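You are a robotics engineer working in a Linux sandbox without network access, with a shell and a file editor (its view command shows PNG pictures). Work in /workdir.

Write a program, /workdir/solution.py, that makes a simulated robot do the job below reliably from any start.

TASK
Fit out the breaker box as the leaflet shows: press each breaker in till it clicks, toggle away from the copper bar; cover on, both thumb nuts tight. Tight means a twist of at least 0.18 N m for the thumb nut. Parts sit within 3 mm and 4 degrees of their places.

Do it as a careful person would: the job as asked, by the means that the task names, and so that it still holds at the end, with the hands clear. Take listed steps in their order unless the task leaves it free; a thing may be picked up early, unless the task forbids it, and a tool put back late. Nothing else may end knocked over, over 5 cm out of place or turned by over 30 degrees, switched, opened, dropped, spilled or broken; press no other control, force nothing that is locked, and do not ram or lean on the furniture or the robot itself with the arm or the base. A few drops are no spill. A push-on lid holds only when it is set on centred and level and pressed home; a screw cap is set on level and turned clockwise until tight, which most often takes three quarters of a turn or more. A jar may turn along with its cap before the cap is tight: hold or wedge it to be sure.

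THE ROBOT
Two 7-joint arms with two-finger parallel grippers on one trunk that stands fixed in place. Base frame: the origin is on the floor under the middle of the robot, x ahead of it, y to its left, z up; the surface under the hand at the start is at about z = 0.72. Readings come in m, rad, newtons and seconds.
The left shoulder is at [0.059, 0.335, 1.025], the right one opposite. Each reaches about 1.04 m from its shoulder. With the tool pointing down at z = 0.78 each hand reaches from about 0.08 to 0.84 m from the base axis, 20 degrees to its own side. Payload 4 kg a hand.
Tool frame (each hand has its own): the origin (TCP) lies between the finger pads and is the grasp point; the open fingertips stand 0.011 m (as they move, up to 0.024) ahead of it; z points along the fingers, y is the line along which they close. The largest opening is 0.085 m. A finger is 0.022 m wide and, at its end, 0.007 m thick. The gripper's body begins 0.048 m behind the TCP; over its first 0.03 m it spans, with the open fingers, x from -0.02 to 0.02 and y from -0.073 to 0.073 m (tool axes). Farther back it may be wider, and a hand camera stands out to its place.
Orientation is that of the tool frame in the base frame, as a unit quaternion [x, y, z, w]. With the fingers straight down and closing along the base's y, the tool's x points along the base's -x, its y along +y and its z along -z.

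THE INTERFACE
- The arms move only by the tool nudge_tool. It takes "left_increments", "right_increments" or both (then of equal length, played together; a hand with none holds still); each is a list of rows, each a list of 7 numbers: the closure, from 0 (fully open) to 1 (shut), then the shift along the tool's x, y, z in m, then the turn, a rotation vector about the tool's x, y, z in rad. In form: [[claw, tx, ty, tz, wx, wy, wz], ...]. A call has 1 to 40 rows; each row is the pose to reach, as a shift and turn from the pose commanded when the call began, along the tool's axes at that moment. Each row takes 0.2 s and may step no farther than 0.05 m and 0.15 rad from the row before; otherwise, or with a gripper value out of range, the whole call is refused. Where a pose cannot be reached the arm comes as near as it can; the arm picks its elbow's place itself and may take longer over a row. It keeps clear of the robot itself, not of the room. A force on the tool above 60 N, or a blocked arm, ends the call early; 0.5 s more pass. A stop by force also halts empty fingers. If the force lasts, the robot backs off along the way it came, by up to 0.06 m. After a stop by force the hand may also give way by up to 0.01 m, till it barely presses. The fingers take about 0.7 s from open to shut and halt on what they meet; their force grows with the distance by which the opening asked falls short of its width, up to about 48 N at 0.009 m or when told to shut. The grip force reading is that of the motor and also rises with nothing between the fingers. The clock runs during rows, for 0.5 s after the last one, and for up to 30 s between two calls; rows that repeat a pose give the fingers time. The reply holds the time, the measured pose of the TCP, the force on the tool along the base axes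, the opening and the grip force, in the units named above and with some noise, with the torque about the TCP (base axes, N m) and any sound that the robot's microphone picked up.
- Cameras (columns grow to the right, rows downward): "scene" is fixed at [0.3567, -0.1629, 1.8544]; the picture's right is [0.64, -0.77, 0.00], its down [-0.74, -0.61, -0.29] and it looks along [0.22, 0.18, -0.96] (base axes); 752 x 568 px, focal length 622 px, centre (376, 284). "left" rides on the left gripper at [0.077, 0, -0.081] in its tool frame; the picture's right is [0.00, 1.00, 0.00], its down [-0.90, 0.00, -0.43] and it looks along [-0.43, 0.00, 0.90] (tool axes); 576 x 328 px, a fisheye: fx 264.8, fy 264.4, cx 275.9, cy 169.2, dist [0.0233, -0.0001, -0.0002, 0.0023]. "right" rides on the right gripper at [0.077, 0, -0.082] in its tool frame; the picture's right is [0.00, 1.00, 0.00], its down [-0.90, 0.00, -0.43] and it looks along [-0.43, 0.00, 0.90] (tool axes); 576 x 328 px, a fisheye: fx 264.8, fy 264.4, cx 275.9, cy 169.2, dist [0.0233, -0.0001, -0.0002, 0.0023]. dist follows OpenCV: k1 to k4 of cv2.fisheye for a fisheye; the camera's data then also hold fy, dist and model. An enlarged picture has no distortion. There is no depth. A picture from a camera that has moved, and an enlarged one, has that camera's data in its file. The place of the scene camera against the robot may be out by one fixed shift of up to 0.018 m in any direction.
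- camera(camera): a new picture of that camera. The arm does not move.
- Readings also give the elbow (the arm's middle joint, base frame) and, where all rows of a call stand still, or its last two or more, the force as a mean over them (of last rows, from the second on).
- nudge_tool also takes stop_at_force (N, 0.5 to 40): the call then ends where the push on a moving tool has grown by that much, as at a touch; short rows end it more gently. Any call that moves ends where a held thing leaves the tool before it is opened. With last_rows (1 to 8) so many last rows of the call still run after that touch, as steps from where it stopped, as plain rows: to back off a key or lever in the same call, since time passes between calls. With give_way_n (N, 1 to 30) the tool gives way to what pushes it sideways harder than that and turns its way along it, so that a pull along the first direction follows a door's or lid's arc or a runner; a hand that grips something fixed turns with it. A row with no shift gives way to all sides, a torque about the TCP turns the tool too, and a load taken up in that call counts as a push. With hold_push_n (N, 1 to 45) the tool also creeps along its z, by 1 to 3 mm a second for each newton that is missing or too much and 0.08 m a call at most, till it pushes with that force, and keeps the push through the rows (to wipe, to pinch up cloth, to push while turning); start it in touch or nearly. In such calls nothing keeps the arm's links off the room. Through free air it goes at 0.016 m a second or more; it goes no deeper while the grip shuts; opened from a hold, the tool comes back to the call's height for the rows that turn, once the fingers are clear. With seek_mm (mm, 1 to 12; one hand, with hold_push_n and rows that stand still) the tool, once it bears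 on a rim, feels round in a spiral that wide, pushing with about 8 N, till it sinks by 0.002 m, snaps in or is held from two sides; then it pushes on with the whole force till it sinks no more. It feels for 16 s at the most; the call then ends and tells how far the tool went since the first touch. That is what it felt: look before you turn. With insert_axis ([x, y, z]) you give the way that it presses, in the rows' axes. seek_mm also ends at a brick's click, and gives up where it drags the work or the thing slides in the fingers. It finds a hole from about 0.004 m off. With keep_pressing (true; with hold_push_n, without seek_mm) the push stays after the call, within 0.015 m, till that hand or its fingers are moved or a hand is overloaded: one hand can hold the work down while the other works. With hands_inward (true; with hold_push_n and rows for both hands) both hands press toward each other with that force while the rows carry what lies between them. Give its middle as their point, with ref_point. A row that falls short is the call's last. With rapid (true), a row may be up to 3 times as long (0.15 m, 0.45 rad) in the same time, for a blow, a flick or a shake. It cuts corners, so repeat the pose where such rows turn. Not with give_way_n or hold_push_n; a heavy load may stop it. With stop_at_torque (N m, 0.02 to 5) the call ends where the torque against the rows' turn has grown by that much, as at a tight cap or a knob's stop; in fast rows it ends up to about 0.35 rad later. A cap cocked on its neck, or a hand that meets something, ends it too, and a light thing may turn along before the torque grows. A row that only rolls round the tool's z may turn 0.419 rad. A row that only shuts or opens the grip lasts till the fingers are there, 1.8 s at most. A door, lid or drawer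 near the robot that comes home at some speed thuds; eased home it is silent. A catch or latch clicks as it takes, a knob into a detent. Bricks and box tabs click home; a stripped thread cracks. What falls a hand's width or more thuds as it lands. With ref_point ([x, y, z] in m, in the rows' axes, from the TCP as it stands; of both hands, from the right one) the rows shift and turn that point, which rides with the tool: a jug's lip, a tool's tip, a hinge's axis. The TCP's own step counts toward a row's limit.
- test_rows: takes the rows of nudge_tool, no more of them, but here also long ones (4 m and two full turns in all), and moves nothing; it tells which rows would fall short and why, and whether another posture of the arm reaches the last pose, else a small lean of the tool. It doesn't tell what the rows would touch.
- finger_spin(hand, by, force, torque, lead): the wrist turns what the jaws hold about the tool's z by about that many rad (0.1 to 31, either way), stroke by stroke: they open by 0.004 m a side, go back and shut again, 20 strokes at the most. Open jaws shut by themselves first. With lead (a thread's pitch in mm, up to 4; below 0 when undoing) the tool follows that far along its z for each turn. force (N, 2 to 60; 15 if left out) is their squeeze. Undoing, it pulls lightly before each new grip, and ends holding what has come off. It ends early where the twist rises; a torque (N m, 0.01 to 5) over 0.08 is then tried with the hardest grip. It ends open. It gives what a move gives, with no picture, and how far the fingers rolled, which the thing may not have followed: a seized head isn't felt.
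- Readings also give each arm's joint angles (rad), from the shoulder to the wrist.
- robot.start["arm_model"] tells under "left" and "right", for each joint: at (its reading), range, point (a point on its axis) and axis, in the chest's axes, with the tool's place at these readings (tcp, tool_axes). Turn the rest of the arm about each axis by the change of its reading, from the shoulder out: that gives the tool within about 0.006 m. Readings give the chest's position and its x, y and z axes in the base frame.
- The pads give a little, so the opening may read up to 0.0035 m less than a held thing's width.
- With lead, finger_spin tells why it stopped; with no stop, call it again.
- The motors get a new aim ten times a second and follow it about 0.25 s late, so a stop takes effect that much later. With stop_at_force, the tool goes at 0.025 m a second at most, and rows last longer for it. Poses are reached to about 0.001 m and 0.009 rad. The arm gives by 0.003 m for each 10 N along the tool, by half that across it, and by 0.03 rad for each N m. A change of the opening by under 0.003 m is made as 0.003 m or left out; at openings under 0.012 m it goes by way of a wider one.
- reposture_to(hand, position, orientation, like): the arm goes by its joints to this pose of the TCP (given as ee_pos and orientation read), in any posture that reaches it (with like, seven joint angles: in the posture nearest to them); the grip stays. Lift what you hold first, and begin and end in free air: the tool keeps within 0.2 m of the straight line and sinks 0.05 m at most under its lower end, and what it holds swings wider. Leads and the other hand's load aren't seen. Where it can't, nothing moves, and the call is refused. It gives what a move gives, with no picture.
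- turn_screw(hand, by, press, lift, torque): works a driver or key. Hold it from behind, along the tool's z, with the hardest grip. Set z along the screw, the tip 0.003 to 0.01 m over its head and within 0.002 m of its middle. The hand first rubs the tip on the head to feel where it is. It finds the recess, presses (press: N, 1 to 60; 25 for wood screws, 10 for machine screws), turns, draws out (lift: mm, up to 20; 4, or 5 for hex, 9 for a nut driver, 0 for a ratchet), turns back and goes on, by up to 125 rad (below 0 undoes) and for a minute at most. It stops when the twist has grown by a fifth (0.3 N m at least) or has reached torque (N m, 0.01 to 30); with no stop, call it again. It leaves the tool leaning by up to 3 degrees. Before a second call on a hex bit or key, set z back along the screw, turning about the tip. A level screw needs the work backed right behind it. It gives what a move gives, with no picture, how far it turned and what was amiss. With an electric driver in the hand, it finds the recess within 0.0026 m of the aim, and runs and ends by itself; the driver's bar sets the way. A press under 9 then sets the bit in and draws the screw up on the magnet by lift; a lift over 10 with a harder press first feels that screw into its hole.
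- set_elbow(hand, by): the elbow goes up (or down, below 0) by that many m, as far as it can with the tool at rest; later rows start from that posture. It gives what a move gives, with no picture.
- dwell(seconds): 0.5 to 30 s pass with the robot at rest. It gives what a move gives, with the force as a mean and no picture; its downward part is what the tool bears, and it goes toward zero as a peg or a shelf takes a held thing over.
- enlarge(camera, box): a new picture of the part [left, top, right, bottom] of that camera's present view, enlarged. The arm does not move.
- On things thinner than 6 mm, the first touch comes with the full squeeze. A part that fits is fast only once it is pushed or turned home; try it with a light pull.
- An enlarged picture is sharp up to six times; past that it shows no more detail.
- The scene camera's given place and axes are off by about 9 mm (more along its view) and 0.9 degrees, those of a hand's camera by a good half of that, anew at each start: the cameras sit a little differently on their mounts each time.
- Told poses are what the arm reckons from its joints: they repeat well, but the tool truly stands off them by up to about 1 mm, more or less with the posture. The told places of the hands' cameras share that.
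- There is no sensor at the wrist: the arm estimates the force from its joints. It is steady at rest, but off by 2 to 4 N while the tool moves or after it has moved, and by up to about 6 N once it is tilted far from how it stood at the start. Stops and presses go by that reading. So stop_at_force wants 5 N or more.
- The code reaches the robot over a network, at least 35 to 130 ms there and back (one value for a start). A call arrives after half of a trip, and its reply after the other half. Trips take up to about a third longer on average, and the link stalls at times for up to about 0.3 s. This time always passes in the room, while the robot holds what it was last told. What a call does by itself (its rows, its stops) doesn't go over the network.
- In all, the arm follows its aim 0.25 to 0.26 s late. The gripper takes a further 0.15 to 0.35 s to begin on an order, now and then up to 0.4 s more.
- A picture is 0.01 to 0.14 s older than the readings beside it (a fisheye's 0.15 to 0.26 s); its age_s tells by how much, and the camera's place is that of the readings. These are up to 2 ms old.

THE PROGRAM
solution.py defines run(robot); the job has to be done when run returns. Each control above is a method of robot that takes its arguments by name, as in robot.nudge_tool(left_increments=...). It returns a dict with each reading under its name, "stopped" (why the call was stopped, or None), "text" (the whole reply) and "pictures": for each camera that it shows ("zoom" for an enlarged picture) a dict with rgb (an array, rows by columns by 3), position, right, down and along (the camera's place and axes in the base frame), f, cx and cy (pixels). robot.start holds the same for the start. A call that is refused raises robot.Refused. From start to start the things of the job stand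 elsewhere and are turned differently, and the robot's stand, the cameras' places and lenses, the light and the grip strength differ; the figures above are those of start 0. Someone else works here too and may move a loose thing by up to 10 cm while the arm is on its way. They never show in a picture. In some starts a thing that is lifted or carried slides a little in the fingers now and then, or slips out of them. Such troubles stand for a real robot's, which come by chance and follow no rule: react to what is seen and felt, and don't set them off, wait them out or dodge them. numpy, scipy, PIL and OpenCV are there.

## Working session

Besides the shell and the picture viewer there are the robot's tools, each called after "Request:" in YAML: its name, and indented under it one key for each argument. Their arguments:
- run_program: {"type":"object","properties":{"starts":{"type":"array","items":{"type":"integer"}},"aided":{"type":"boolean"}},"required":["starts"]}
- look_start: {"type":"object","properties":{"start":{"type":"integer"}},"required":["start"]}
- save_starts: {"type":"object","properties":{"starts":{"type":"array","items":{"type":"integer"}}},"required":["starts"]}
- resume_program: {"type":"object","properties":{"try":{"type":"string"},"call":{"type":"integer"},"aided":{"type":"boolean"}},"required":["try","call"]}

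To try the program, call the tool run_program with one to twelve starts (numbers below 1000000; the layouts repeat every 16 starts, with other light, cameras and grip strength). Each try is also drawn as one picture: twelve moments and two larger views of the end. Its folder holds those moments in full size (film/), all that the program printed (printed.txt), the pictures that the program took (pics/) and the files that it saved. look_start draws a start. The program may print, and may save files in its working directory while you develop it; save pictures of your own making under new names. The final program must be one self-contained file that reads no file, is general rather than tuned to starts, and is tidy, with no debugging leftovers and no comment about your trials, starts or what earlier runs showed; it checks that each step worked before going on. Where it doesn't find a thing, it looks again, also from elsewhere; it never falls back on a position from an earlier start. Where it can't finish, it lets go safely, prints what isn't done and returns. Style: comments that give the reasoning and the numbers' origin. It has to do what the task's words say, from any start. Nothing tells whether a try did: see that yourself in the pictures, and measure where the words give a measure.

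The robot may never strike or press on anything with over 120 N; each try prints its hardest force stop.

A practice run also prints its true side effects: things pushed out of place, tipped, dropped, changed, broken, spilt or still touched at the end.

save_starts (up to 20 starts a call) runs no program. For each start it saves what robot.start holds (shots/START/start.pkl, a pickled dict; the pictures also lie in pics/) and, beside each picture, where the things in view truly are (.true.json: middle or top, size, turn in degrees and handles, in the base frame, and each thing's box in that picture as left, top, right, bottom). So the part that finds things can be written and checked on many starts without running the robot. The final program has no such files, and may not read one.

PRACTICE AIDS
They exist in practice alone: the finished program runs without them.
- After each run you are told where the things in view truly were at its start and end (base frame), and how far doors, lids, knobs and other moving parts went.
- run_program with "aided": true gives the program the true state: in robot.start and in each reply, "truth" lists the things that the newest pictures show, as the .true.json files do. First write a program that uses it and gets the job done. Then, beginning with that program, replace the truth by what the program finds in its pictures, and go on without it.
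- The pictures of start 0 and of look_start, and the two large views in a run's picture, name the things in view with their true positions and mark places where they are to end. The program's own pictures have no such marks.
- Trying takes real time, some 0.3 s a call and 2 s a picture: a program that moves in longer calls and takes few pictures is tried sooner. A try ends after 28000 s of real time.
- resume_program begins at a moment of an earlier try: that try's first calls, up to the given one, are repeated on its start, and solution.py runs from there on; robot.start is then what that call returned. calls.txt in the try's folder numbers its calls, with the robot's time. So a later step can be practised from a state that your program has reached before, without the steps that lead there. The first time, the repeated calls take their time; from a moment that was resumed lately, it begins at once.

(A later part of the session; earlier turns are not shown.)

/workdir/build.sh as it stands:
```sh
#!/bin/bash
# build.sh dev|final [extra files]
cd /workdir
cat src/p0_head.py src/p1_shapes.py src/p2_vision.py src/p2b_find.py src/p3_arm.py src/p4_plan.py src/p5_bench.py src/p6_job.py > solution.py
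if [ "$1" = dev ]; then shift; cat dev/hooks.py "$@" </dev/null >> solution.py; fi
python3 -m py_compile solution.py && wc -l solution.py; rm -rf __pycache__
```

```bash
cd /workdir && sed -n 290,550p src/p6_job.py; cat dev/hooks.py dev/off.py dev/cases.py dev/drops.py
```

```text
        where = hand.tool[:3, 3]
        self.let_go(hand)
        self.take_stock(where)

    def let_go(self, hand):
        hand.set_opening(hand.grasp.opening * MM)
        hand.load, hand.commanded = None, hand.tool
        entry = hand.commanded @ ENTRY
        hand.play([entry, entry, HOVER @ entry], stride=0.02)

    def free_hands(self):
        """Takes both hands up from the work, and sets down what they hold."""
        for hand in self.hands:
            hand.commanded = hand.tool
            if hand.load and abs(hand.read("grip_width") / MM - hand.grasp.width) > 5:
                hand.grasp = Grasp((0, 0, 0), (0, 0, -1), (0, 1, 0), round(hand.read("grip_width") / MM), 0.0)
            if hand.tool[2, 3] < self.table + 0.19:
                self.lift(hand, self.table + 0.2 - hand.tool[2, 3])
            if hand.load and self.check_hold(hand):
                self.set_aside(hand, self.resting_places(hand.load.kind), 0)
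            elif hand.load:
                self.put_down(hand)

    def aim(self, hand):
        """Measures the held part and the box in one picture, so that the arm's own errors drop out."""
        view = hand.look()
        hand.commanded = view.tool
        if not self.check_hold(hand, view):
            raise Trouble(f"the {hand.load.kind.name} does not sit in the fingers as it should")
        if not self.check_box([view]):
            raise Trouble("the box is not where it was", self.box.middle)

    def lower(self, hand, place, force=6):
        """Moves the held part to a pose till it touches, and tells how high over that it ended."""
        self.mind_load(hand, hand.feel(place @ inverse(hand.hold), force, 4.5 * MM))
        return hand.load.pose[2, 3] - place[2, 3]

    @staticmethod
    def is_fast(hand):
        """Eases off, and tries the held part with a light pull.

        4 mm of the arm's give make 10 N at most, which leaves the box standing.
        """
        hand.play([hand.commanded], settle=7, hold_push_n=1)
        hand.commanded = start = hand.tool
        hand.play([shift(z=4 * MM) @ start], settle=3)
        rise = hand.tool[2, 3] - start[2, 3]
        if rise < 1.8 * MM:
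            hand.play([start], settle=2)
        return rise < 1.8 * MM


# ---------------------------------------------------------------------------- the job

class Job(Handler):
    """The steps of the leaflet."""

    def __init__(self, robot):
        super().__init__(robot)
        self.steps = [("finding the parts", self.prepare),
                      *((f"the {kind.name} in place {k + 1}", partial(self.fit_breaker, kind, SEATS[k]))
                        for k, kind in enumerate(ROW)),
                      ("the cover", partial(self.put_cover_on, SEATS[-3])),
                      ("the left thumb nut", partial(self.fit_nut, len(KIT) - 2)),
                      ("the right thumb nut", partial(self.fit_nut, len(KIT) - 1))]

    def insist(self, step):
        """Does a step; after trouble it frees the hands, looks again and starts over."""
        texts, where, self.doubt = [], None, 0
        while len(texts) < 14:
            try:
                if texts and self.board:
                    self.free_hands()
                    self.take_stock(where)
                step()
                return True
            except (Trouble, ValueError) as trouble:           # the latter: a fit with nothing to go by
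                print(f"Trouble: {trouble}.")
                where, self.doubt = getattr(trouble, "where", None), texts.count(str(trouble))
                texts.append(str(trouble))
        return False

    def finish(self):
        """Lets go of everything and takes the hands away from the work."""
        for action in (self.free_hands, self.free_hands,
                       *(partial(self.move, hand, self.berth(hand)) for hand in self.hands)):
            try:
                action()
            except Trouble as trouble:
                print(f"Trouble: {trouble}.")

    def prepare(self):
        self.find_box()
        self.take_stock()

    def fit_breaker(self, kind, seat):
        hand = self.grip_in_slot(kind, seat) or self.bring_to_slot(kind, seat)
        for push in (14, 22, 30, 38, 45):  # a push fit takes up to 45 N
            if not hand.clicked:
                hand.play([hand.commanded], settle=7, hold_push_n=push)
        if not hand.clicked:               # the arm gives 3 mm for 10 N, so this makes it 53 N
            hand.play([shift(z=-2.5 * MM) @ hand.commanded], settle=3)
        hand.play([hand.commanded], settle=9, hold_push_n=2)
        if not hand.clicked and not self.is_fast(hand):
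            raise Trouble(f"the {kind.name} did not click in", self.box.middle)
        self.note(self.fitted + 1)
        self.let_go(hand)

    def grip_in_slot(self, kind, seat):
        """Grips a breaker that has dropped into its slot. It may have clicked, so it isn't lifted. Gives the hand."""
        for thing in list(self.loose):
            if thing.kind is kind and np.all(np.less(gap(self.box.pose @ seat, thing.pose), (5 * MM, 4 * DEG))):
                hand, grasp = self.grasp_in_box(kind, thing.pose)
                hand.clicked = False
                if not self.grip(hand, thing, grasp):
                    raise Trouble(f"the {kind.name} is not in its slot after all", thing.middle)
                return hand

    def bring_to_slot(self, kind, seat):
        """Fetches a breaker and lowers it onto its clip. Gives the hand."""
        hand = self.fetch(kind, seat, 85 * MM)
        hand.clicked = False
        # It comes down 2.5 mm clear of its neighbour, to just over the 5.5 mm high dividers.
        clear = shift(2.5 * MM * bool(self.fitted))
        if self.lower(hand, self.box.pose @ seat @ clear @ shift(z=16 * MM), 8) > 3 * MM:
            raise Trouble(f"the {kind.name} met something over its slot", self.box.middle)
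        for aside in (0, 1.2, -1.2):
            self.aim(hand)
            goal = self.box.pose @ seat @ shift(aside * MM)
            if not self.held_right(hand, goal):
                raise Trouble(f"the {kind.name} has slid in the fingers")
            self.lower(hand, shift(z=10 * MM) @ goal, 10)
            # In its slot it meets the clip 2 mm over its seat; on a divider it stands 7 mm over.
            if self.lower(hand, shift(z=-1 * MM) @ goal) < 5 * MM:
                return hand
            self.lower(hand, shift(z=16 * MM) @ goal @ clear, 20)
        raise Trouble(f"the {kind.name} does not go down into its slot", self.box.middle)

    def put_cover_on(self, seat):
        self.check_box(self.look_at(self.box.middle, 0.28))
        hand = self.fetch(COVER_KIND, seat, 32 * MM)
        # Its holes leave the studs 1.5 mm all round. On a stud or a breaker it stands 11 mm high.
        for x, y in ((0, 0), (0, 1.5), (0, -1.5), (1.5, 0), (-1.5, 0)):
            self.lower(hand, self.box.pose @ seat @ shift(x * MM, y * MM, 16 * MM), 10)
            if self.lower(hand, self.box.pose @ seat @ shift(x * MM, y * MM, -1.5 * MM)) < 4.5 * MM:
                break
            self.lower(hand, self.box.pose @ seat @ shift(z=25 * MM), 20)
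            self.aim(hand)
        else:
            raise Trouble("the cover does not go down over the studs", self.box.middle)
        cover = hand.load
        self.let_go(hand)
        self.loose.append(cover)
        for look in (lambda: [hand.look()], lambda: self.look_round(self.box.middle, 0.28)):
            views = look()
            self.check_box(views)
            if self.confirm(cover, views) and np.all(np.less(gap(self.box.pose @ seat, cover.pose), (4 * MM, 1.5 * DEG))):
                self.loose.remove(cover)
                return self.note(self.fitted + 1)
        raise Trouble("the cover does not lie flat on the box", self.box.middle)

    def fit_nut(self, number):
        seat = SEATS[number]
        if self.fitted == number:
            self.start_nut(seat)
            self.note(self.fitted + 1)
        self.tighten(self.find_on_stud(seat))
        if (inverse(self.box.pose @ seat) @ self.find_on_stud(seat))[2, 3] > 2.5 * MM:
            raise Trouble("the thumb nut is not down on the cover")

    def start_nut(self, seat):
        """Sets a nut on a stud and turns it till the thread has taken it."""
        top = seat @ shift(z=(STUD_TOP - NUT_SEAT) * MM)
        for nut in self.loose:             # one that was lost on the stud may be fast on it
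            place = inverse(self.box.pose @ top) @ nut.pose
            if nut.kind is NUT_KIND and np.linalg.norm(place[:2, 3]) < 3 * MM and place[2, 2] > 0.98:
                return self.loose.remove(nut)
        hand = self.fetch(NUT_KIND, top, 25 * MM)
        back = self.wind_back(hand, top)
        # The thread takes a nut that is up to 2.5 mm off the stud's axis.
        for x, y in ((0, 0), (2, 0), (-2, 0), (0, 2), (0, -2)):
            self.lower(hand, self.box.pose @ top @ shift(z=18 * MM) @ back, 20)
            self.aim(hand)
            goal = self.box.pose @ top @ shift(x * MM, y * MM) @ back
            if not self.held_right(hand, goal):
                raise Trouble("the thumb nut has slid in the fingers")
            self.lower(hand, shift(z=5 * MM) @ goal, 10)
            self.lower(hand, shift(z=-6 * MM) @ goal)
            hand.play([hand.commanded], settle=5, hold_push_n=6)
            nut = hand.commanded @ hand.hold
            self.mind_load(hand, hand.play([nut @ turn(z=-angle) @ inverse(hand.hold) for angle in np.linspace(0, 2, 16)],
                                           hold_push_n=6))
            if self.is_fast(hand):
                return self.let_go(hand)
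            self.lift(hand, 12 * MM)
        raise Trouble("the thumb nut does not take the thread", hand.load.middle)

    def wind_back(self, hand, top):
        """Turns the held nut over its stud till the last joint has 2 rad to go clockwise. Gives that turn.

        Where there is a choice, the camera is brought to the outer side, from which it sees the box.
        """
        def stance(yaw):
            return self.box.pose @ top @ shift(z=25 * MM) @ turn(z=yaw) @ inverse(hand.hold)

        roll = hand.kinematics.sense * hand.read("joint angles")[6]
        yaws = roll - np.linspace(0.4 - JOINT_HIGH[6], JOINT_HIGH[6] - 2.3, 13)
        yaw = max(yaws, key=lambda yaw: stance(yaw)[:3, 0] @ (self.box.pose[:3, :3] @ unit(top[:3, 3])) - 0.1 * abs(yaw))
        self.mind_load(hand, hand.play([stance(angle) for angle in np.linspace(0, yaw, 8)], settle=1))
        return turn(z=yaw)

    def find_on_stud(self, seat):
        """The pose of a nut that was put on its stud, as seen from two sides."""
        views = self.look_round(apply(self.box.pose @ seat, NUT.middle), 0.2, 0.12)
        self.check_box(views)
        value, place = max((merit(NUT_KIND, self.box.pose @ seat @ shift(z=height * MM), views, ON_STUD, FINE, ())
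                            for height in (0, THREAD / 2, THREAD)), key=lambda pair: pair[0])
        if value > SURE:
            return place
        if self.doubt:                     # not there at a second look either
            self.note(self.fitted - 1)
        raise Trouble("the thumb nut is not on its stud", place[:3, 3])

    def tighten(self, nut):
        """Runs the nut at a pose down its thread, and tightens it."""
        hand, grasp = self.grasp_in_box(NUT_KIND, nut)
        hand.grasp, hand.opening = grasp, grasp.opening * MM
        # With the tips 9 mm over the hub's end, the fingers turn over the breakers' noses.
        tool = nut @ shift(z=1.5 * MM) @ grasp.tool
        self.travel(hand, shift(z=35 * MM) @ tool)
        view = hand.look(apply(nut, NUT.middle), 40 * MM)
        value, seen = merit(NUT_KIND, nut, [view], FLAT, FINE, ())
        hand.commanded, tool = view.tool, shift(*(seen - nut)[:2, 3]) @ tool
        if value > SURE:
            hand.play([shift(z=20 * MM) @ tool], settle=2)
            hand.commanded = hand.tool
            hand.feel(tool, 8)
        if not hand.is_at(tool):
            raise Trouble("the fingers do not get round the thumb nut")
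        # 0.18 N m are asked for. The wrist's reckoning is good to 0.1, and the pads slip from 0.5.
        for _ in range(6):
            reply = hand.call("finger_spin", hand=hand.name, by=31, lead=1.0, torque=0.3)
            tight = "torque" in (reply["stopped"] or "") and reply["fingers rolled"] < 1.5
            if tight:
                hand.call("finger_spin", hand=hand.name, by=1.5, lead=1.0, torque=0.4)
                break
        hand.commanded, hand.opening = hand.tool, hand.read("grip_width")
        self.let_go(hand)
        if not tight:
            raise Trouble("the thumb nut does not get tight")


def run(robot):
    job = Job(robot)
    while job.steps and job.insist(job.steps[0][1]):
        job.steps.pop(0)
    job.finish()
    print("Not done: " + ", ".join(name for name, _ in job.steps) if job.steps else "Done.")


# ======== development hooks (not part of the final program)
import pickle, time, sys, traceback
np.set_printoptions(precision=1, suppress=True, linewidth=200)
_LOG, _TXT = [], open('log.txt', 'w')
_S = {'job': None, 'rd': {}}
def _say(*a):
    print(f"{_S['rd'].get('time_s', 0):7.1f}", *a, file=_TXT, flush=True)
def _v(T): 
    v = to_vector(T); return np.r_[v[:3] * 1e3, v[3:] / DEG]
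_call = Hand.call
def _call2(self, control, **kw):
    _S['rd'] = self.readings
    r = _call(self, control, **kw)
    _S['n'] = _S.get('n', 0) + 1
    q = np.array(self.read('joint angles'))
    if np.any(q < JOINT_LOW - 0.2) or np.any(q > JOINT_HIGH + 0.2) or q[1] < 0.1: _say(f"#{_S['n']} POSTURE", self.name, q.round(2).tolist(), self.tool[:3, 3] * 1e3)
    if _S['n'] > _S.get('limit', 1300): raise SystemError('too long')
    if control == 'enlarge':
        job = _S['job']; pic = dict(r['pictures']['zoom'])
        pic['jpg'] = cv2.imencode('.png', pic.pop('rgb'))[1]
        who = [f.name for f in traceback.extract_stack()[-6:-1]]
        _LOG.append(dict(pic=pic, hand=self.name, lens=self.lens, mount=self.mount, balance=self.balance, width=self.read('grip_width'), who=who, n=_S['n'],
                         hold=self.hold, load=self.load and self.load.kind.name, truth=r.get('truth'), widths=[k.slots for k in ROW[:job.fitted]], extra=(job.fitted > 7, [-1, 1][:max(job.fitted - 8, 0)]),
                         things=[(_name(t), t.pose) for t in job.things()]))
        _say(f"#{_S['n']} pic {len(_LOG)-1}", self.name[0], who[-2], who[-3])
    else:
        opts = {k: v for k, v in kw.items() if 'increments' not in k and k not in ('hand', 'position', 'orientation', 'like')}
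        if opts or r.get('stopped') or r.get('heard') or control != 'nudge_tool':
            extra = {k: r[k] for k in ('heard', 'fingers rolled', 'strokes') if k in r}
            _say(f"#{_S['n']}", control[:6], self.name[0], opts, 'p', self.tool[:3, 3] * 1e3, 'F', np.array(self.read('wrist_force')), 'w', round(self.read('grip_width') * 1e3, 1), extra or '', (r.get('stopped') or '').replace('the force on the tool changed by as much as was asked','TOUCH').replace('stopped in ','').split(';')[0])
    return r
Hand.call = _call2
def _wrap(cls, name, before=None, after=None):
    f = getattr(cls, name)
    def g(self, *a, **k):
        s = before(self, *a, **k) if before else None
        try: r = f(self, *a, **k)
        except Trouble as t:
            if not getattr(t, 'said', 0): _say('TROUBLE in', name, t.args, t.where is not None and t.where * 1e3); t.said = 1
            raise
        if after: after(self, s, r, *a, **k)
        return r
    setattr(cls, name, g)
_merit = merit
def merit(*a, **k):
    r = _merit(*a, **k); _S.setdefault('m', []).append(round(float(r[0]), 2)); return r
_fit = fit
def fit(*a, **k):
    r = _fit(*a, **k); _S.setdefault('f', []).append(round(float(r[1]), 2)); _S['last'] = r[0]; return r
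def _clr(): _S['m'] = []; _S['f'] = []
def _tilt(T): return round(float(np.degrees(np.arccos(np.clip(T[2, 2], -1, 1)))))
_wrap(Job, 'pick', lambda s, h, t, g: _say('PICK', h.name, t.kind.name, t.middle * 1e3, 'tilt', _tilt(t.pose), 'width', g.width, 'final', g.final, 'fwd', g.tool[:3, 2], 'tooltilt', 180 - _tilt(t.pose @ g.tool)))
_wrap(Job, 'confirm', lambda s, t, v: (_clr(), t.pose)[1], lambda s, p, r, t, v: _say(' confirm', t.kind.name, r, _S['m'][0], len(_S['m']), _S['m'][-2:], _v(inverse(p) @ t.pose)))
_wrap(Job, 'check_hold', lambda s, h, v=None: _clr(), lambda s, p, r, h, v=None: _say(' hold', r, _S['f'][0], max(_S['f']), len(_S['f']), _v(h.hold @ h.grasp.tool)))
_wrap(Job, 'find_on_stud', lambda s, *a: _clr(), lambda s, p, r, seat: _say(' ON STUD', _S['m'], _v(inverse(s.box.pose @ seat) @ r)))
_isf = Job.is_fast
def _isf2(hand):
    r = _isf(hand); _say(' FAST', r); return r
Job.is_fast = staticmethod(_isf2)
_wrap(Job, 'check_box', lambda s, v: (_clr(), s.box.pose)[1], lambda s, p, r, v: _say(' box', r, _S['f'][0] if _S['f'] else 0, max(_S['f'], default=0), len(_S['f']), _v(inverse(p) @ s.box.pose)[[0, 1, 2, 5]]))
_wrap(Job, 'tune_camera', lambda s, h: _clr(), lambda s, p, r, h: _say('TUNE', h.name, _v(h.mount), _S['f'][-3:], s.box.pose[:3, 3] * 1e3, round(heading(s.box.pose) / DEG, 2), h.balance * 100))
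_wrap(Job, 'find_fixtures', lambda s, v: _clr(), lambda s, p, r, v: _say('FIXTURES', _S['f'][:6], len(_S['f']), [_v(inverse(s.box.pose) @ t.pose)[[0, 1, 5]] for t in s.fixed[1:]]))
_wrap(Job, 'update', None, lambda s, p, r, v, **k: _say('STOCK', k or '', [(t.kind.name[:3], (t.middle * 1e3).round().astype(int).tolist(), _tilt(t.pose)) for t in s.loose], 'missing', [k.name for k in set(KIT) if s.missing(k)]))
_wrap(Job, 'unwind', lambda s, h: _say('UNWIND', h.name, h.tool[:3, 3] * 1e3, h.read('joint angles')))
_wrap(Job, 'lower', None, lambda s, p, r, h, place, *a, **k: _say(' lower ->', round(r * 1e3, 1), 'in box', _v(inverse(s.box.pose) @ h.load.pose)))
_wrap(Job, 'drag', lambda s, h, t, tool, way: _say('DRAG', h.name, t.kind.name, t.middle * 1e3, way[0] * 1e3, way[-1] * 1e3, 'tooltilt', 180 - _tilt(tool), round(time.process_time(), 1)))
_wrap(Job, 'wind_back', None, lambda s, p, r, h, top: _say('WIND', h.name, round(heading(r) / DEG), h.read('joint angles'), h.tool[:2, 0] * 100))
for _n in ('set_aside', 'fit_breaker', 'put_cover_on', 'start_nut', 'tighten', 'make_room', 'take_stock', 'free_hands', 'put_down'):
    _wrap(Job, _n, lambda s, *a, _n=_n, **k: _say(_n.upper(), round(time.process_time(), 1)))
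[_wrap(Job, _n) for _n in ('move', 'aim', 'lift', 'mind_load')]
_KINDS = {k.name: k for k in (DOUBLE, GROUND_FAULT, SINGLE, NUT_KIND, COVER_KIND, BOX_KIND)}
def _name(t): return t.kind.name if t.kind else {BOARD: 'board', LEAFLET: 'leaflet', WALL: 'wall'}[t.shape]
def _snap(job, tag=''):
    st = dict(table=job.table, left=len(job.steps), wanted=[k.name for k in KIT[job.fitted:]], n=_S['n'],
              fixed=[(_name(t), t.pose) for t in job.fixed], loose=[(_name(t), t.pose) for t in job.loose], readings=dict(job.hands[0].readings),
              hands=[dict(mount=h.mount, balance=h.balance, commanded=h.commanded, opening=h.opening, hold=h.hold, load=h.load and (h.load.kind.name, GRASPS[h.load.kind].index(h.grasp))) for h in job.hands])
    st['readings'].pop('truth', None)
    _S.setdefault('snaps', {})[_S['n']] = st
    _say('SNAP', _S['n'], tag)
def _restore(robot, run, n):
    D = pickle.load(open(f'/workdir/runs/{run}/snaps.pkl', 'rb')); st = D[n]
    class R:
        start = D['start']
        def __getattr__(s, k): return getattr(robot, k)
    job = Job(R()); job.table = st['table']
    job.steps = job.steps[-st.get('left', len(st['wanted'])):]; st['fixed'] = st['fixed'][:3]
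    mk = lambda n, p: Thing(_KINDS.get(n), p, {'board': BOARD, 'leaflet': LEAFLET}.get(n))
    job.fixed, job.loose = [mk(*a) for a in st['fixed']], [mk(*a) for a in st['loose']]
    job.box, job.board = job.fixed[:2]; job.fixed.append(Thing(None, job.board.pose, WALL)); job.note(10 - len(st['wanted'])); job.hands[0].readings.update(st['readings']); _S['n'] = n; _S['start'] = D['start']
    for h, d in zip(job.hands, st['hands']):
        ld = d.pop('load'); h.__dict__.update(d)
        if ld: h.load = Thing(_KINDS[ld[0]], h.tool @ h.hold); h.grasp = GRASPS[h.load.kind][ld[1]]
    return job
[_wrap(Job, _n, lambda s, *a: _snap(s, s.steps[0][0])) for _n in ('fit_breaker', 'put_cover_on', 'fit_nut')]
def _go_on(robot, run, n):
    job = _restore(robot, run, n)
    while job.steps and job.insist(job.steps[0][1]): job.steps.pop(0)
    job.finish(); print('left', len(job.steps))
_wrap(Job, 'fetch', None, lambda s, p, r, *a: _snap(s, 'fetched'))
_init = Job.__init__
def _init2(self, robot): _S['job'] = self; _S['start'] = robot.start; _init(self, robot)
Job.__init__ = _init2
_run = run
def run(robot):
    try: globals().get('_test', _run)(robot)
    except Exception: _say(traceback.format_exc()); raise
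    finally:
        _say('END cpu', time.process_time()); pickle.dump(_LOG, open('log.pkl', 'wb')); pickle.dump({**_S.get('snaps', {}), 'start': _S.get('start')}, open('snaps.pkl', 'wb'))
# offline: the whole dev build, without a robot
import os, pickle
os.chdir('/tmp')
_src=''.join(open(f'/workdir/src/{f}').read() for f in sorted(os.listdir('/workdir/src')) if f.endswith('.py'))+open('/workdir/dev/hooks.py').read()
exec(compile(_src,'sol','exec'))
class NoRobot:
    class Refused(Exception): pass
def offjob(run,n): return _restore(NoRobot(),run,n)
# offline: the near search after each drop in the stress runs
exec(open('/workdir/dev/off.py').read())
_lib=open('/workdir/dev/lib.py').read(); exec(_lib[_lib.index('np.set_print'):])
def cases(runs):
    for run in runs:
        S=pickle.load(open(f'/workdir/runs/{run}/snaps.pkl','rb')); L=logs(run)
        for line in open(f'/workdir/runs/{run}/log.txt'):
            if 'SNAP' in line and 'dropped' in line:
                n=int(line.split()[2]); idx=[i for i,e in enumerate(L) if e['n']>n][:3]
                idx=[i for i in idx if L[i]['who'][-2]=='look_at' and L[i]['who'][-3]!='sweep']
                yield run,n,offjob(run,n),idx,L
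# stress test: every part is dropped once near the end of its way to the box
_S['limit'] = 2200
_fetch0 = Job.fetch
def _fetch1(self, kind, seat, lift):
    hand = _fetch0(self, kind, seat, lift)
    done = _S.setdefault('dropped', set())
    if len(self.steps) in done: return hand
    done.add(len(self.steps))
    rng = _S.setdefault('rng', np.random.default_rng(int(abs(self.box.pose[0, 3] * 1e7))))
    r = rng.choice([0, 1, 1, 1, 1]) * rng.uniform(0.0, 0.13 if kind is not COVER_KIND else 0.2); a = np.pi + rng.uniform(-1.3, 1.3) * (1 if kind is not COVER_KIND else 1.5)
    t = shift(r * np.cos(a), r * np.sin(a), 0.01 * (r > 0.02)) @ hand.commanded @ turn(z=rng.normal(0, 3.5) * r)
    try: self.move(hand, t)
    except Trouble: pass
    _say('DROP', kind.name, 'offset', (t - self.box.pose @ seat @ inverse(hand.hold))[:3, 3] * 1e3)
    where = hand.load.middle if hand.load else None
    hand.set_opening(OPEN); hand.load = None
    _snap(self, 'dropped')
    raise Trouble('dropped on purpose', where)
Job.fetch = _fetch1
```

```bash
cd /workdir && ./build.sh dev && python3 -c "import solution" ; rm -f log.txt; cat /tmp/t28.py; cat tools/brief.sh; cat tools/show.py | head -40; cat dev/lib.py
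```

```text
2206 solution.py
exec(open('/workdir/dev/cases.py').read())
ims=[]
for run,n,job,idx,L in cases(sys.argv[1:]):
    if len(idx)<3: print(run,n,'found at once'); continue
    vs=[logview(L[i]) for i in idx]; kind=next(k for k in set(KIT) if job.missing(k))
    job.look_round=lambda *a,**k:[]
    old=list(job.loose); t0=time.time(); job.update(vs,fallen=True); new=[t for t in job.loose if t not in old]
    tr={tuple(t['centre']) for i in idx for t in L[i]['truth'] or [] if t['name'].endswith(kind.name)}
    tr=[c for c in tr if all(np.linalg.norm(t.middle-c)>0.02 for t in old) and not (abs(c[2]-.782)<.001 and abs(c[0]-job.box.pose[0,3])<.002)]
    print(run,n,idx,kind.name,round(time.time()-t0),[(t.middle*1e3).round() for t in new],'truth',tr,flush=True)
    if not new: ims+=[label(draw(v,[],1),f'{run[-3:]} {n}') for v in vs]
if ims: tile(ims,6,260,'/tmp/m_%s.png'%sys.argv[1][-3:])
#!/bin/bash
# brief.sh RUN [pattern] : the main events of a run
grep -E "${2:-PICK|TROUBLE|STOCK |UNWIND|FAST|ON STUD|Error|PUT_DOWN|DRAG|MAKE_ROOM|END}" /workdir/runs/$1/log.txt | grep -v TAKE_STOCK | cut -c1-${3:-150} | sed 's/  */ /g'
# show.py run cols width idx... : logged pictures with what the program believed before each
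exec(open('/workdir/dev/lib.py').read())
L=logs(sys.argv[1]); ims=[]
for i in sys.argv[4:]:
    plain=i.endswith('p'); i=int(i.rstrip('p')); e=L[i]; v=logview(e)
    items=[(KINDS[e['load']].shape,v.tool@e['hold'])] if e['load'] else []
    items+=[(t.shape,t.pose) for t in v.things]
    ims.append(label(draw(v,[] if plain else items,2),f"{i} {e['who'][-2]}"))
tile(ims,int(sys.argv[2]),int(sys.argv[3]))
import pickle,sys,time
src=''.join(open(f'/workdir/src/{f}').read() for f in ('p0_head.py','p1_shapes.py','p2_vision.py','p2b_find.py','p3_arm.py','p4_plan.py'))
exec(compile(src,'sol','exec'))
np.set_printoptions(precision=2,suppress=True,linewidth=170)
class FakeHand:
    def __init__(s,name,lens): s.name=name; s.lens=lens; s.mount=np.eye(4); s.w=0.085
    def read(s,k): return s.w
class T:
    def __init__(s,shape,pose): s.shape=shape; s.pose=pose
def load(run):
    L=pickle.load(open(f'/workdir/runs/{run}/log.pkl','rb')); H={}; V=[]
    for l in L[1:]:
        if l['hand'] not in H: H[l['hand']]=FakeHand(l['hand'],inverse(l['tool'])@told_camera(l['pic']))
        h=H[l['hand']]; h.w=l['width']; v=View(l['pic'],h); v.tag=l['tag']; v.raw=l['pic']['rgb']; V.append(v)
    return L[0]['truth'],H,V
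def draw(v,items,scale=2,others=(),gamma=0.7,crop=None):
    im=(255*(v.raw[:,:,::-1]/255.)**gamma).astype(np.uint8)
    im=cv2.resize(im,None,fx=scale,fy=scale,interpolation=cv2.INTER_CUBIC); allp=[]
    for k,(shape,place) in enumerate(items):
        idx=v.visible_edges(shape,place,others)
        px=(v.project(apply(place,shape.points[idx]))+.5)*scale-.5; allp.append(px)
        for p in px: cv2.circle(im,tuple((p*16).astype(int)),14,[(0,0,255),(0,255,0),(255,0,255),(0,255,255),(255,255,0)][k%5],-1,cv2.LINE_AA,4)
    if crop is not None:
        p=np.vstack(allp)
        if len(p):
            a=np.maximum(p.min(0)-crop,0).astype(int); b=(p.max(0)+crop).astype(int); im=im[a[1]:b[1],a[0]:b[0]]
    return im
def tile(ims,cols,w,path='/tmp/m.png'):
    ims=[cv2.resize(i,None,fx=w/max(i.shape[1],1),fy=w/max(i.shape[1],1),interpolation=cv2.INTER_AREA) for i in ims]
    ims=[np.pad(i[:,:w],((0,0),(0,max(0,w-i.shape[1])),(0,0))) for i in ims]
    rows=[]
    for i in range(0,len(ims),cols):
        r=ims[i:i+cols]; h=max(x.shape[0] for x in r)
        rows.append(np.hstack([np.pad(x,((0,h-x.shape[0]),(0,0),(0,0))) for x in r]+[np.zeros((h,w,3),np.uint8)]*(cols-len(r))))
    cv2.imwrite(path,np.vstack(rows))
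def true_box(truth):
    c=[t for t in truth if t['name']=='breaker box'][0]['centre']
    return shift(c[0],c[1],0.732)@turn(z=-np.pi/2)
KINDS={k.name:k for k in (DOUBLE,GROUND_FAULT,SINGLE,NUT_KIND,COVER_KIND,BOX_KIND)}
def logview(e):
    h=FakeHand(e['hand'],e['lens']); h.mount=e['mount']; h.balance=e['balance']; h.w=e['width']
    pic=dict(e['pic']); pic['rgb']=cv2.imdecode(pic['jpg'],1); v=View(pic,h); v.raw=pic['rgb']; v.e=e
    v.things=[Thing(KINDS.get(n),p,{'board':BOARD,'leaflet':LEAFLET,'wall':WALL,'box':box_shape(e['widths'],*e.get('extra',()))}.get(n)) for n,p in e['things']]
    v.screens=[t for t in v.things if t.shape is not BOARD]
    return v
def logs(run): return pickle.load(open(f'/workdir/runs/{run}/log.pkl','rb'))
def label(im,s):
    im=np.ascontiguousarray(im); cv2.putText(im,str(s),(5,int(im.shape[1]/18)+4),0,im.shape[1]/650,(0,0,255),max(1,im.shape[1]//350)); return im
def V6(T): v=to_vector(T); return np.r_[v[:3]*1e3,v[3:]/DEG]
def surveys(names=None):
    """(name, views, truth, box, screens) of the first sweep of logged runs"""
    M=pickle.load(open('/workdir/dev/mounts.pkl','rb'))
    import glob,os
    for run in names or sorted(os.path.basename(os.path.dirname(p)) for p in glob.glob('/workdir/runs/0[01]*/log.pkl')):
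        if run<'008': continue
        if run[:3]=='008':
            s=int(run[9:]); truth,H,V=load(run)
            for n,h in H.items():
                h.mount,B=M[s,n]; vs=[v for v in V if v.hand is h and v.tag=='box']
                P=apply(B,lattice((-140,-120,120,140),(-9,9),(66,))); c=np.median(np.vstack([v.sample(v.rgb,v.project(P))[v.shows(P)] for v in vs]),0); h.balance=np.float32(c.mean()/c)
            vs=[v for v in V if v.tag=='survey']
        else:
            L=logs(run); es=[e for e in L if e['who'][-3]=='sweep'][:8]; vs=[logview(e) for e in es]; B=es[0]['things'][0][1]
            truth=list({(t['name'],tuple(np.round(t['centre'],2))):t for e in es for t in e['truth'] or []}.values())
        yield run,vs,truth,B,[Thing(BOX_KIND,B),Thing(None,B@shift(0.04,0.21,-.012),LEAFLET)]
```

Request:
run_program:
  starts: [48,49,50,51]

```text
start 48: the program ran to its end; ended at 1369 s after 491 calls; force stops 0; side effects: none; picture: runs/034_start48/film.png
truly, at the start (base frame, m): breaker cover middle [0.595, -0.41, 0.753], turned -90.0 degrees; double breaker middle [0.626, 0.138, 0.757], turned -20.0 degrees; ground-fault breaker middle [0.463, 0.212, 0.741], turned -180.0 degrees; single breaker middle [0.745, 0.368, 0.744], turned 79.0 degrees; single breaker middle [0.477, 0.316, 0.744], turned -180.0 degrees; ground-fault breaker middle [0.771, 0.129, 0.744], turned 164.0 degrees; single breaker middle [0.628, 0.386, 0.741], turned 90.0 degrees; single breaker middle [0.821, 0.196, 0.74], turned 0.0 degrees; thumb nut middle [0.729, -0.378, 0.74], turned -161.0 degrees; thumb nut middle [0.745, -0.248, 0.74], turned 116.0 degrees; breaker box middle [0.595, -0.07, 0.771], turned -90.0 degrees; breaker box kit board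 middle [0.64, -0.11, 0.73], turned -90.0 degrees
truly, at the end (base frame, m): breaker cover middle [0.596, -0.07, 0.811], turned -90.0 degrees; double breaker middle [0.596, 0.007, 0.782], turned -90.0 degrees; ground-fault breaker middle [0.596, -0.031, 0.782], turned -90.0 degrees; single breaker middle [0.596, -0.133, 0.782], turned -90.0 degrees; single breaker middle [0.596, -0.057, 0.782], turned -90.0 degrees; ground-fault breaker middle [0.596, -0.107, 0.782], turned -90.0 degrees; single breaker middle [0.596, -0.082, 0.782], turned -90.0 degrees; single breaker middle [0.596, -0.158, 0.782], turned -90.0 degrees; thumb nut middle [0.596, 0.06, 0.809], turned -163.0 degrees; thumb nut middle [0.596, -0.198, 0.809], turned 28.0 degrees
Trouble: the ground-fault breaker slipped in the left hand.
Trouble: the ground-fault breaker slipped in the right hand.
Trouble: the single breaker slipped in the right hand.
Done.

start 49: the program ran to its end; ended at 1438 s after 529 calls; force stops 0; side effects: none; picture: runs/034_start49/film.png
truly, at the start (base frame, m): breaker cover middle [0.595, -0.26, 0.753], turned -90.0 degrees; double breaker middle [0.829, 0.3, 0.751], turned -5.0 degrees; ground-fault breaker middle [0.541, 0.533, 0.742], turned 90.0 degrees; single breaker middle [0.741, 0.49, 0.744], turned 162.0 degrees; single breaker middle [0.744, 0.289, 0.744], turned 122.0 degrees; ground-fault breaker middle [0.684, 0.404, 0.744], turned 92.0 degrees; single breaker middle [0.648, 0.327, 0.744], turned 128.0 degrees; single breaker middle [0.459, 0.257, 0.74], turned -180.0 degrees; thumb nut middle [0.734, -0.071, 0.74], turned -94.0 degrees; thumb nut middle [0.765, -0.21, 0.74], turned 83.0 degrees; breaker box middle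 [0.595, 0.08, 0.771], turned -90.0 degrees; breaker box kit board middle [0.64, 0.04, 0.73], turned -90.0 degrees; breaker box leaflet middle [0.902, 0.04, 0.853], turned -90.0 degrees
truly, at the end (base frame, m): breaker cover middle [0.596, 0.08, 0.811], turned -90.0 degrees; double breaker middle [0.595, 0.156, 0.782], turned -90.0 degrees; ground-fault breaker middle [0.596, 0.042, 0.782], turned -90.0 degrees; single breaker middle [0.596, 0.016, 0.782], turned -90.0 degrees; single breaker middle [0.595, 0.067, 0.782], turned -90.0 degrees; ground-fault breaker middle [0.595, 0.118, 0.782], turned -90.0 degrees; single breaker middle [0.595, 0.092, 0.782], turned -90.0 degrees; single breaker middle [0.596, -0.009, 0.782], turned -90.0 degrees; thumb nut middle [0.596, -0.049, 0.809], turned -105.0 degrees; thumb nut middle [0.595, 0.209, 0.809], turned 128.0 degrees
Trouble: the fingers met something on their way to the double breaker.
Done.

start 50: the program ran to its end; ended at 1382 s after 486 calls; force stops 0; side effects: none; picture: runs/034_start50/film.png
truly, at the start (base frame, m): breaker cover middle [0.645, -0.41, 0.753], turned -90.0 degrees; double breaker middle [0.749, 0.408, 0.751], turned 90.0 degrees; ground-fault breaker middle [0.592, 0.388, 0.741], turned 90.0 degrees; single breaker middle [0.62, 0.245, 0.744], turned 168.0 degrees; single breaker middle [0.525, 0.262, 0.744], turned -180.0 degrees; ground-fault breaker middle [0.681, 0.285, 0.744], turned 3.0 degrees; single breaker middle [0.764, 0.285, 0.744], turned 18.0 degrees; single breaker middle [0.77, 0.123, 0.744], turned 86.0 degrees; thumb nut middle [0.816, -0.266, 0.74], turned 176.0 degrees; thumb nut middle [0.762, -0.331, 0.74], turned 179.0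 degrees; breaker box middle [0.645, -0.07, 0.771], turned -90.0 degrees; breaker box kit board middle [0.69, -0.11, 0.73], turned -90.0 degrees
truly, at the end (base frame, m): breaker cover middle [0.645, -0.07, 0.811], turned -90.0 degrees; double breaker middle [0.646, 0.006, 0.782], turned -90.0 degrees; ground-fault breaker middle [0.646, -0.032, 0.782], turned -90.0 degrees; single breaker middle [0.646, -0.083, 0.782], turned -90.0 degrees; single breaker middle [0.646, -0.057, 0.782], turned -90.0 degrees; ground-fault breaker middle [0.646, -0.108, 0.782], turned -90.0 degrees; single breaker middle [0.646, -0.133, 0.782], turned -90.0 degrees; single breaker middle [0.646, -0.159, 0.782], turned -90.0 degrees; thumb nut middle [0.646, -0.199, 0.809], turned 177.0 degrees; thumb nut middle [0.646, 0.059, 0.809], turned -85.0 degrees
Trouble: no hand gets at the thumb nut.
Done.

start 51: the program ran to its end; ended at 1506 s after 548 calls; force stops 0; side effects: none; picture: runs/034_start51/film.png
truly, at the start (base frame, m): breaker cover middle [0.595, -0.31, 0.753], turned -90.0 degrees; double breaker middle [0.759, 0.465, 0.757], turned 125.0 degrees; ground-fault breaker middle [0.631, 0.477, 0.743], turned 90.0 degrees; single breaker middle [0.525, 0.24, 0.744], turned -39.0 degrees; single breaker middle [0.698, 0.289, 0.744], turned -141.0 degrees; ground-fault breaker middle [0.66, 0.228, 0.744], turned -89.0 degrees; single breaker middle [0.551, 0.369, 0.744], turned -58.0 degrees; single breaker middle [0.658, 0.387, 0.744], turned -88.0 degrees; thumb nut middle [0.758, -0.385, 0.74], turned 0.0 degrees; thumb nut middle [0.816, -0.35, 0.733], turned -86.0 degrees; breaker box middle [0.595, 0.03, 0.771], turned -90.0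 degrees; breaker box kit board middle [0.64, -0.01, 0.73], turned -90.0 degrees; breaker box leaflet middle [0.903, -0.01, 0.853], turned -90.0 degrees
truly, at the end (base frame, m): breaker cover middle [0.596, 0.029, 0.811], turned -90.0 degrees; double breaker middle [0.596, 0.106, 0.782], turned -90.0 degrees; ground-fault breaker middle [0.596, 0.068, 0.782], turned -90.0 degrees; single breaker middle [0.596, -0.059, 0.782], turned -90.0 degrees; single breaker middle [0.596, -0.033, 0.782], turned -90.0 degrees; ground-fault breaker middle [0.596, -0.008, 0.782], turned -90.0 degrees; single breaker middle [0.596, 0.017, 0.782], turned -90.0 degrees; single breaker middle [0.596, 0.043, 0.782], turned -90.0 degrees; thumb nut middle [0.596, 0.159, 0.809], turned 43.0 degrees; thumb nut middle [0.596, -0.099, 0.809], turned -102.0 degrees
Done.
```

```bash
cd /workdir && ls runs | tail -5 && for s in 48 49 50 51; do echo == $s; tools/brief.sh 034_start$s "TROUBLE|UNWIND|PUT_DOWN|DRAG|MAKE_ROOM|END|POSTURE|ON STUD" 170; done
```

```text
033_start110
034_start48
034_start49
034_start50
034_start51
== 48
 171.4 TROUBLE in mind_load ('the ground-fault breaker slipped in the left hand',) [385.8 69.6 782.3]
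 444.3 TROUBLE in mind_load ('the ground-fault breaker slipped in the right hand',) [386.1 129.1 758.6]
 735.4 TROUBLE in mind_load ('the single breaker slipped in the right hand',) [ 483.1 -131.9 858.9]
 886.0 ON STUD [1.0, 1.0, 1.0] [ 0.9 -0.4 4.8 -0. 0. 0. ]
 1098.3 ON STUD [1.0, 1.0, 1.0] [ 0.8 -0.4 0.6 0. 0. -0. ]
 1152.1 ON STUD [1.0, 1.0, 1.0] [-0.7 0. 6.1 0. -0. 0. ]
 1362.5 ON STUD [1.0, 1.0, 1.0] [-1.1 -0.1 0.5 0. 0. -0. ]
 1368.9 END cpu 112.045240911
== 49
 173.3 TROUBLE in pick ('the fingers met something on their way to the double breaker',) [385.3 -22.6 757.5]
 895.5 ON STUD [1.0, 1.0, 1.0] [ 0.4 -0.3 5.6 -0. 0. -0. ]
 1106.2 ON STUD [1.0, 1.0, 1.0] [ 0.6 0.2 0.4 -0. 0. -0. ]
 1205.8 ON STUD [0.98, 0.98, 0.98] [-1.2 0.8 5.5 -0. -0. 0. ]
 1431.9 ON STUD [0.98, 0.98, 0.98] [-1.1 0.6 0.4 -0. 0. -0. ]
 1438.2 END cpu 119.481715593
== 50
 197.9 PUT_DOWN 37.4
 634.3 DRAG left single breaker [768.2 122.7 741.3] [0. 0. 0.] [-181.8 105.1 0. ] tooltilt 10 86.3
 810.2 ON STUD [0.98, 0.98, 0.98] [ 1. 0.2 6.9 -0. 0. -0. ]
 1033.4 ON STUD [1.0, 1.0, 1.0] [ 0.6 0.1 1. -0. 0. -0. ]
 1069.1 MAKE_ROOM 128.8
 1069.1 TROUBLE in make_room ('no hand gets at the thumb nut',) [ 813.2 -268. 735.2]
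 1170.7 ON STUD [0.76, 0.76, 0.78] [ 0.1 -0.7 6.4 -0. -0. 0. ]
 1373.8 ON STUD [1.0, 1.0, 1.0] [-0.9 -0.2 1. 0. 0. -0. ]
 1382.4 END cpu 144.439169495
== 51
 920.8 ON STUD [0.98, 0.98, 0.98] [ 0.9 0.4 6.2 -0. 0. -0. ]
 1134.8 ON STUD [0.98, 0.98, 0.98] [0.7 0.1 0.4 0. 0. 0. ]
 1287.0 ON STUD [0.98, 0.98, 0.98] [-0.8 0.5 6.7 -0. -0. 0. ]
 1498.5 ON STUD [0.98, 0.98, 0.98] [-1.2 0. 1.1 -0. 0. 0. ]
 1505.6 END cpu 128.954501111
```

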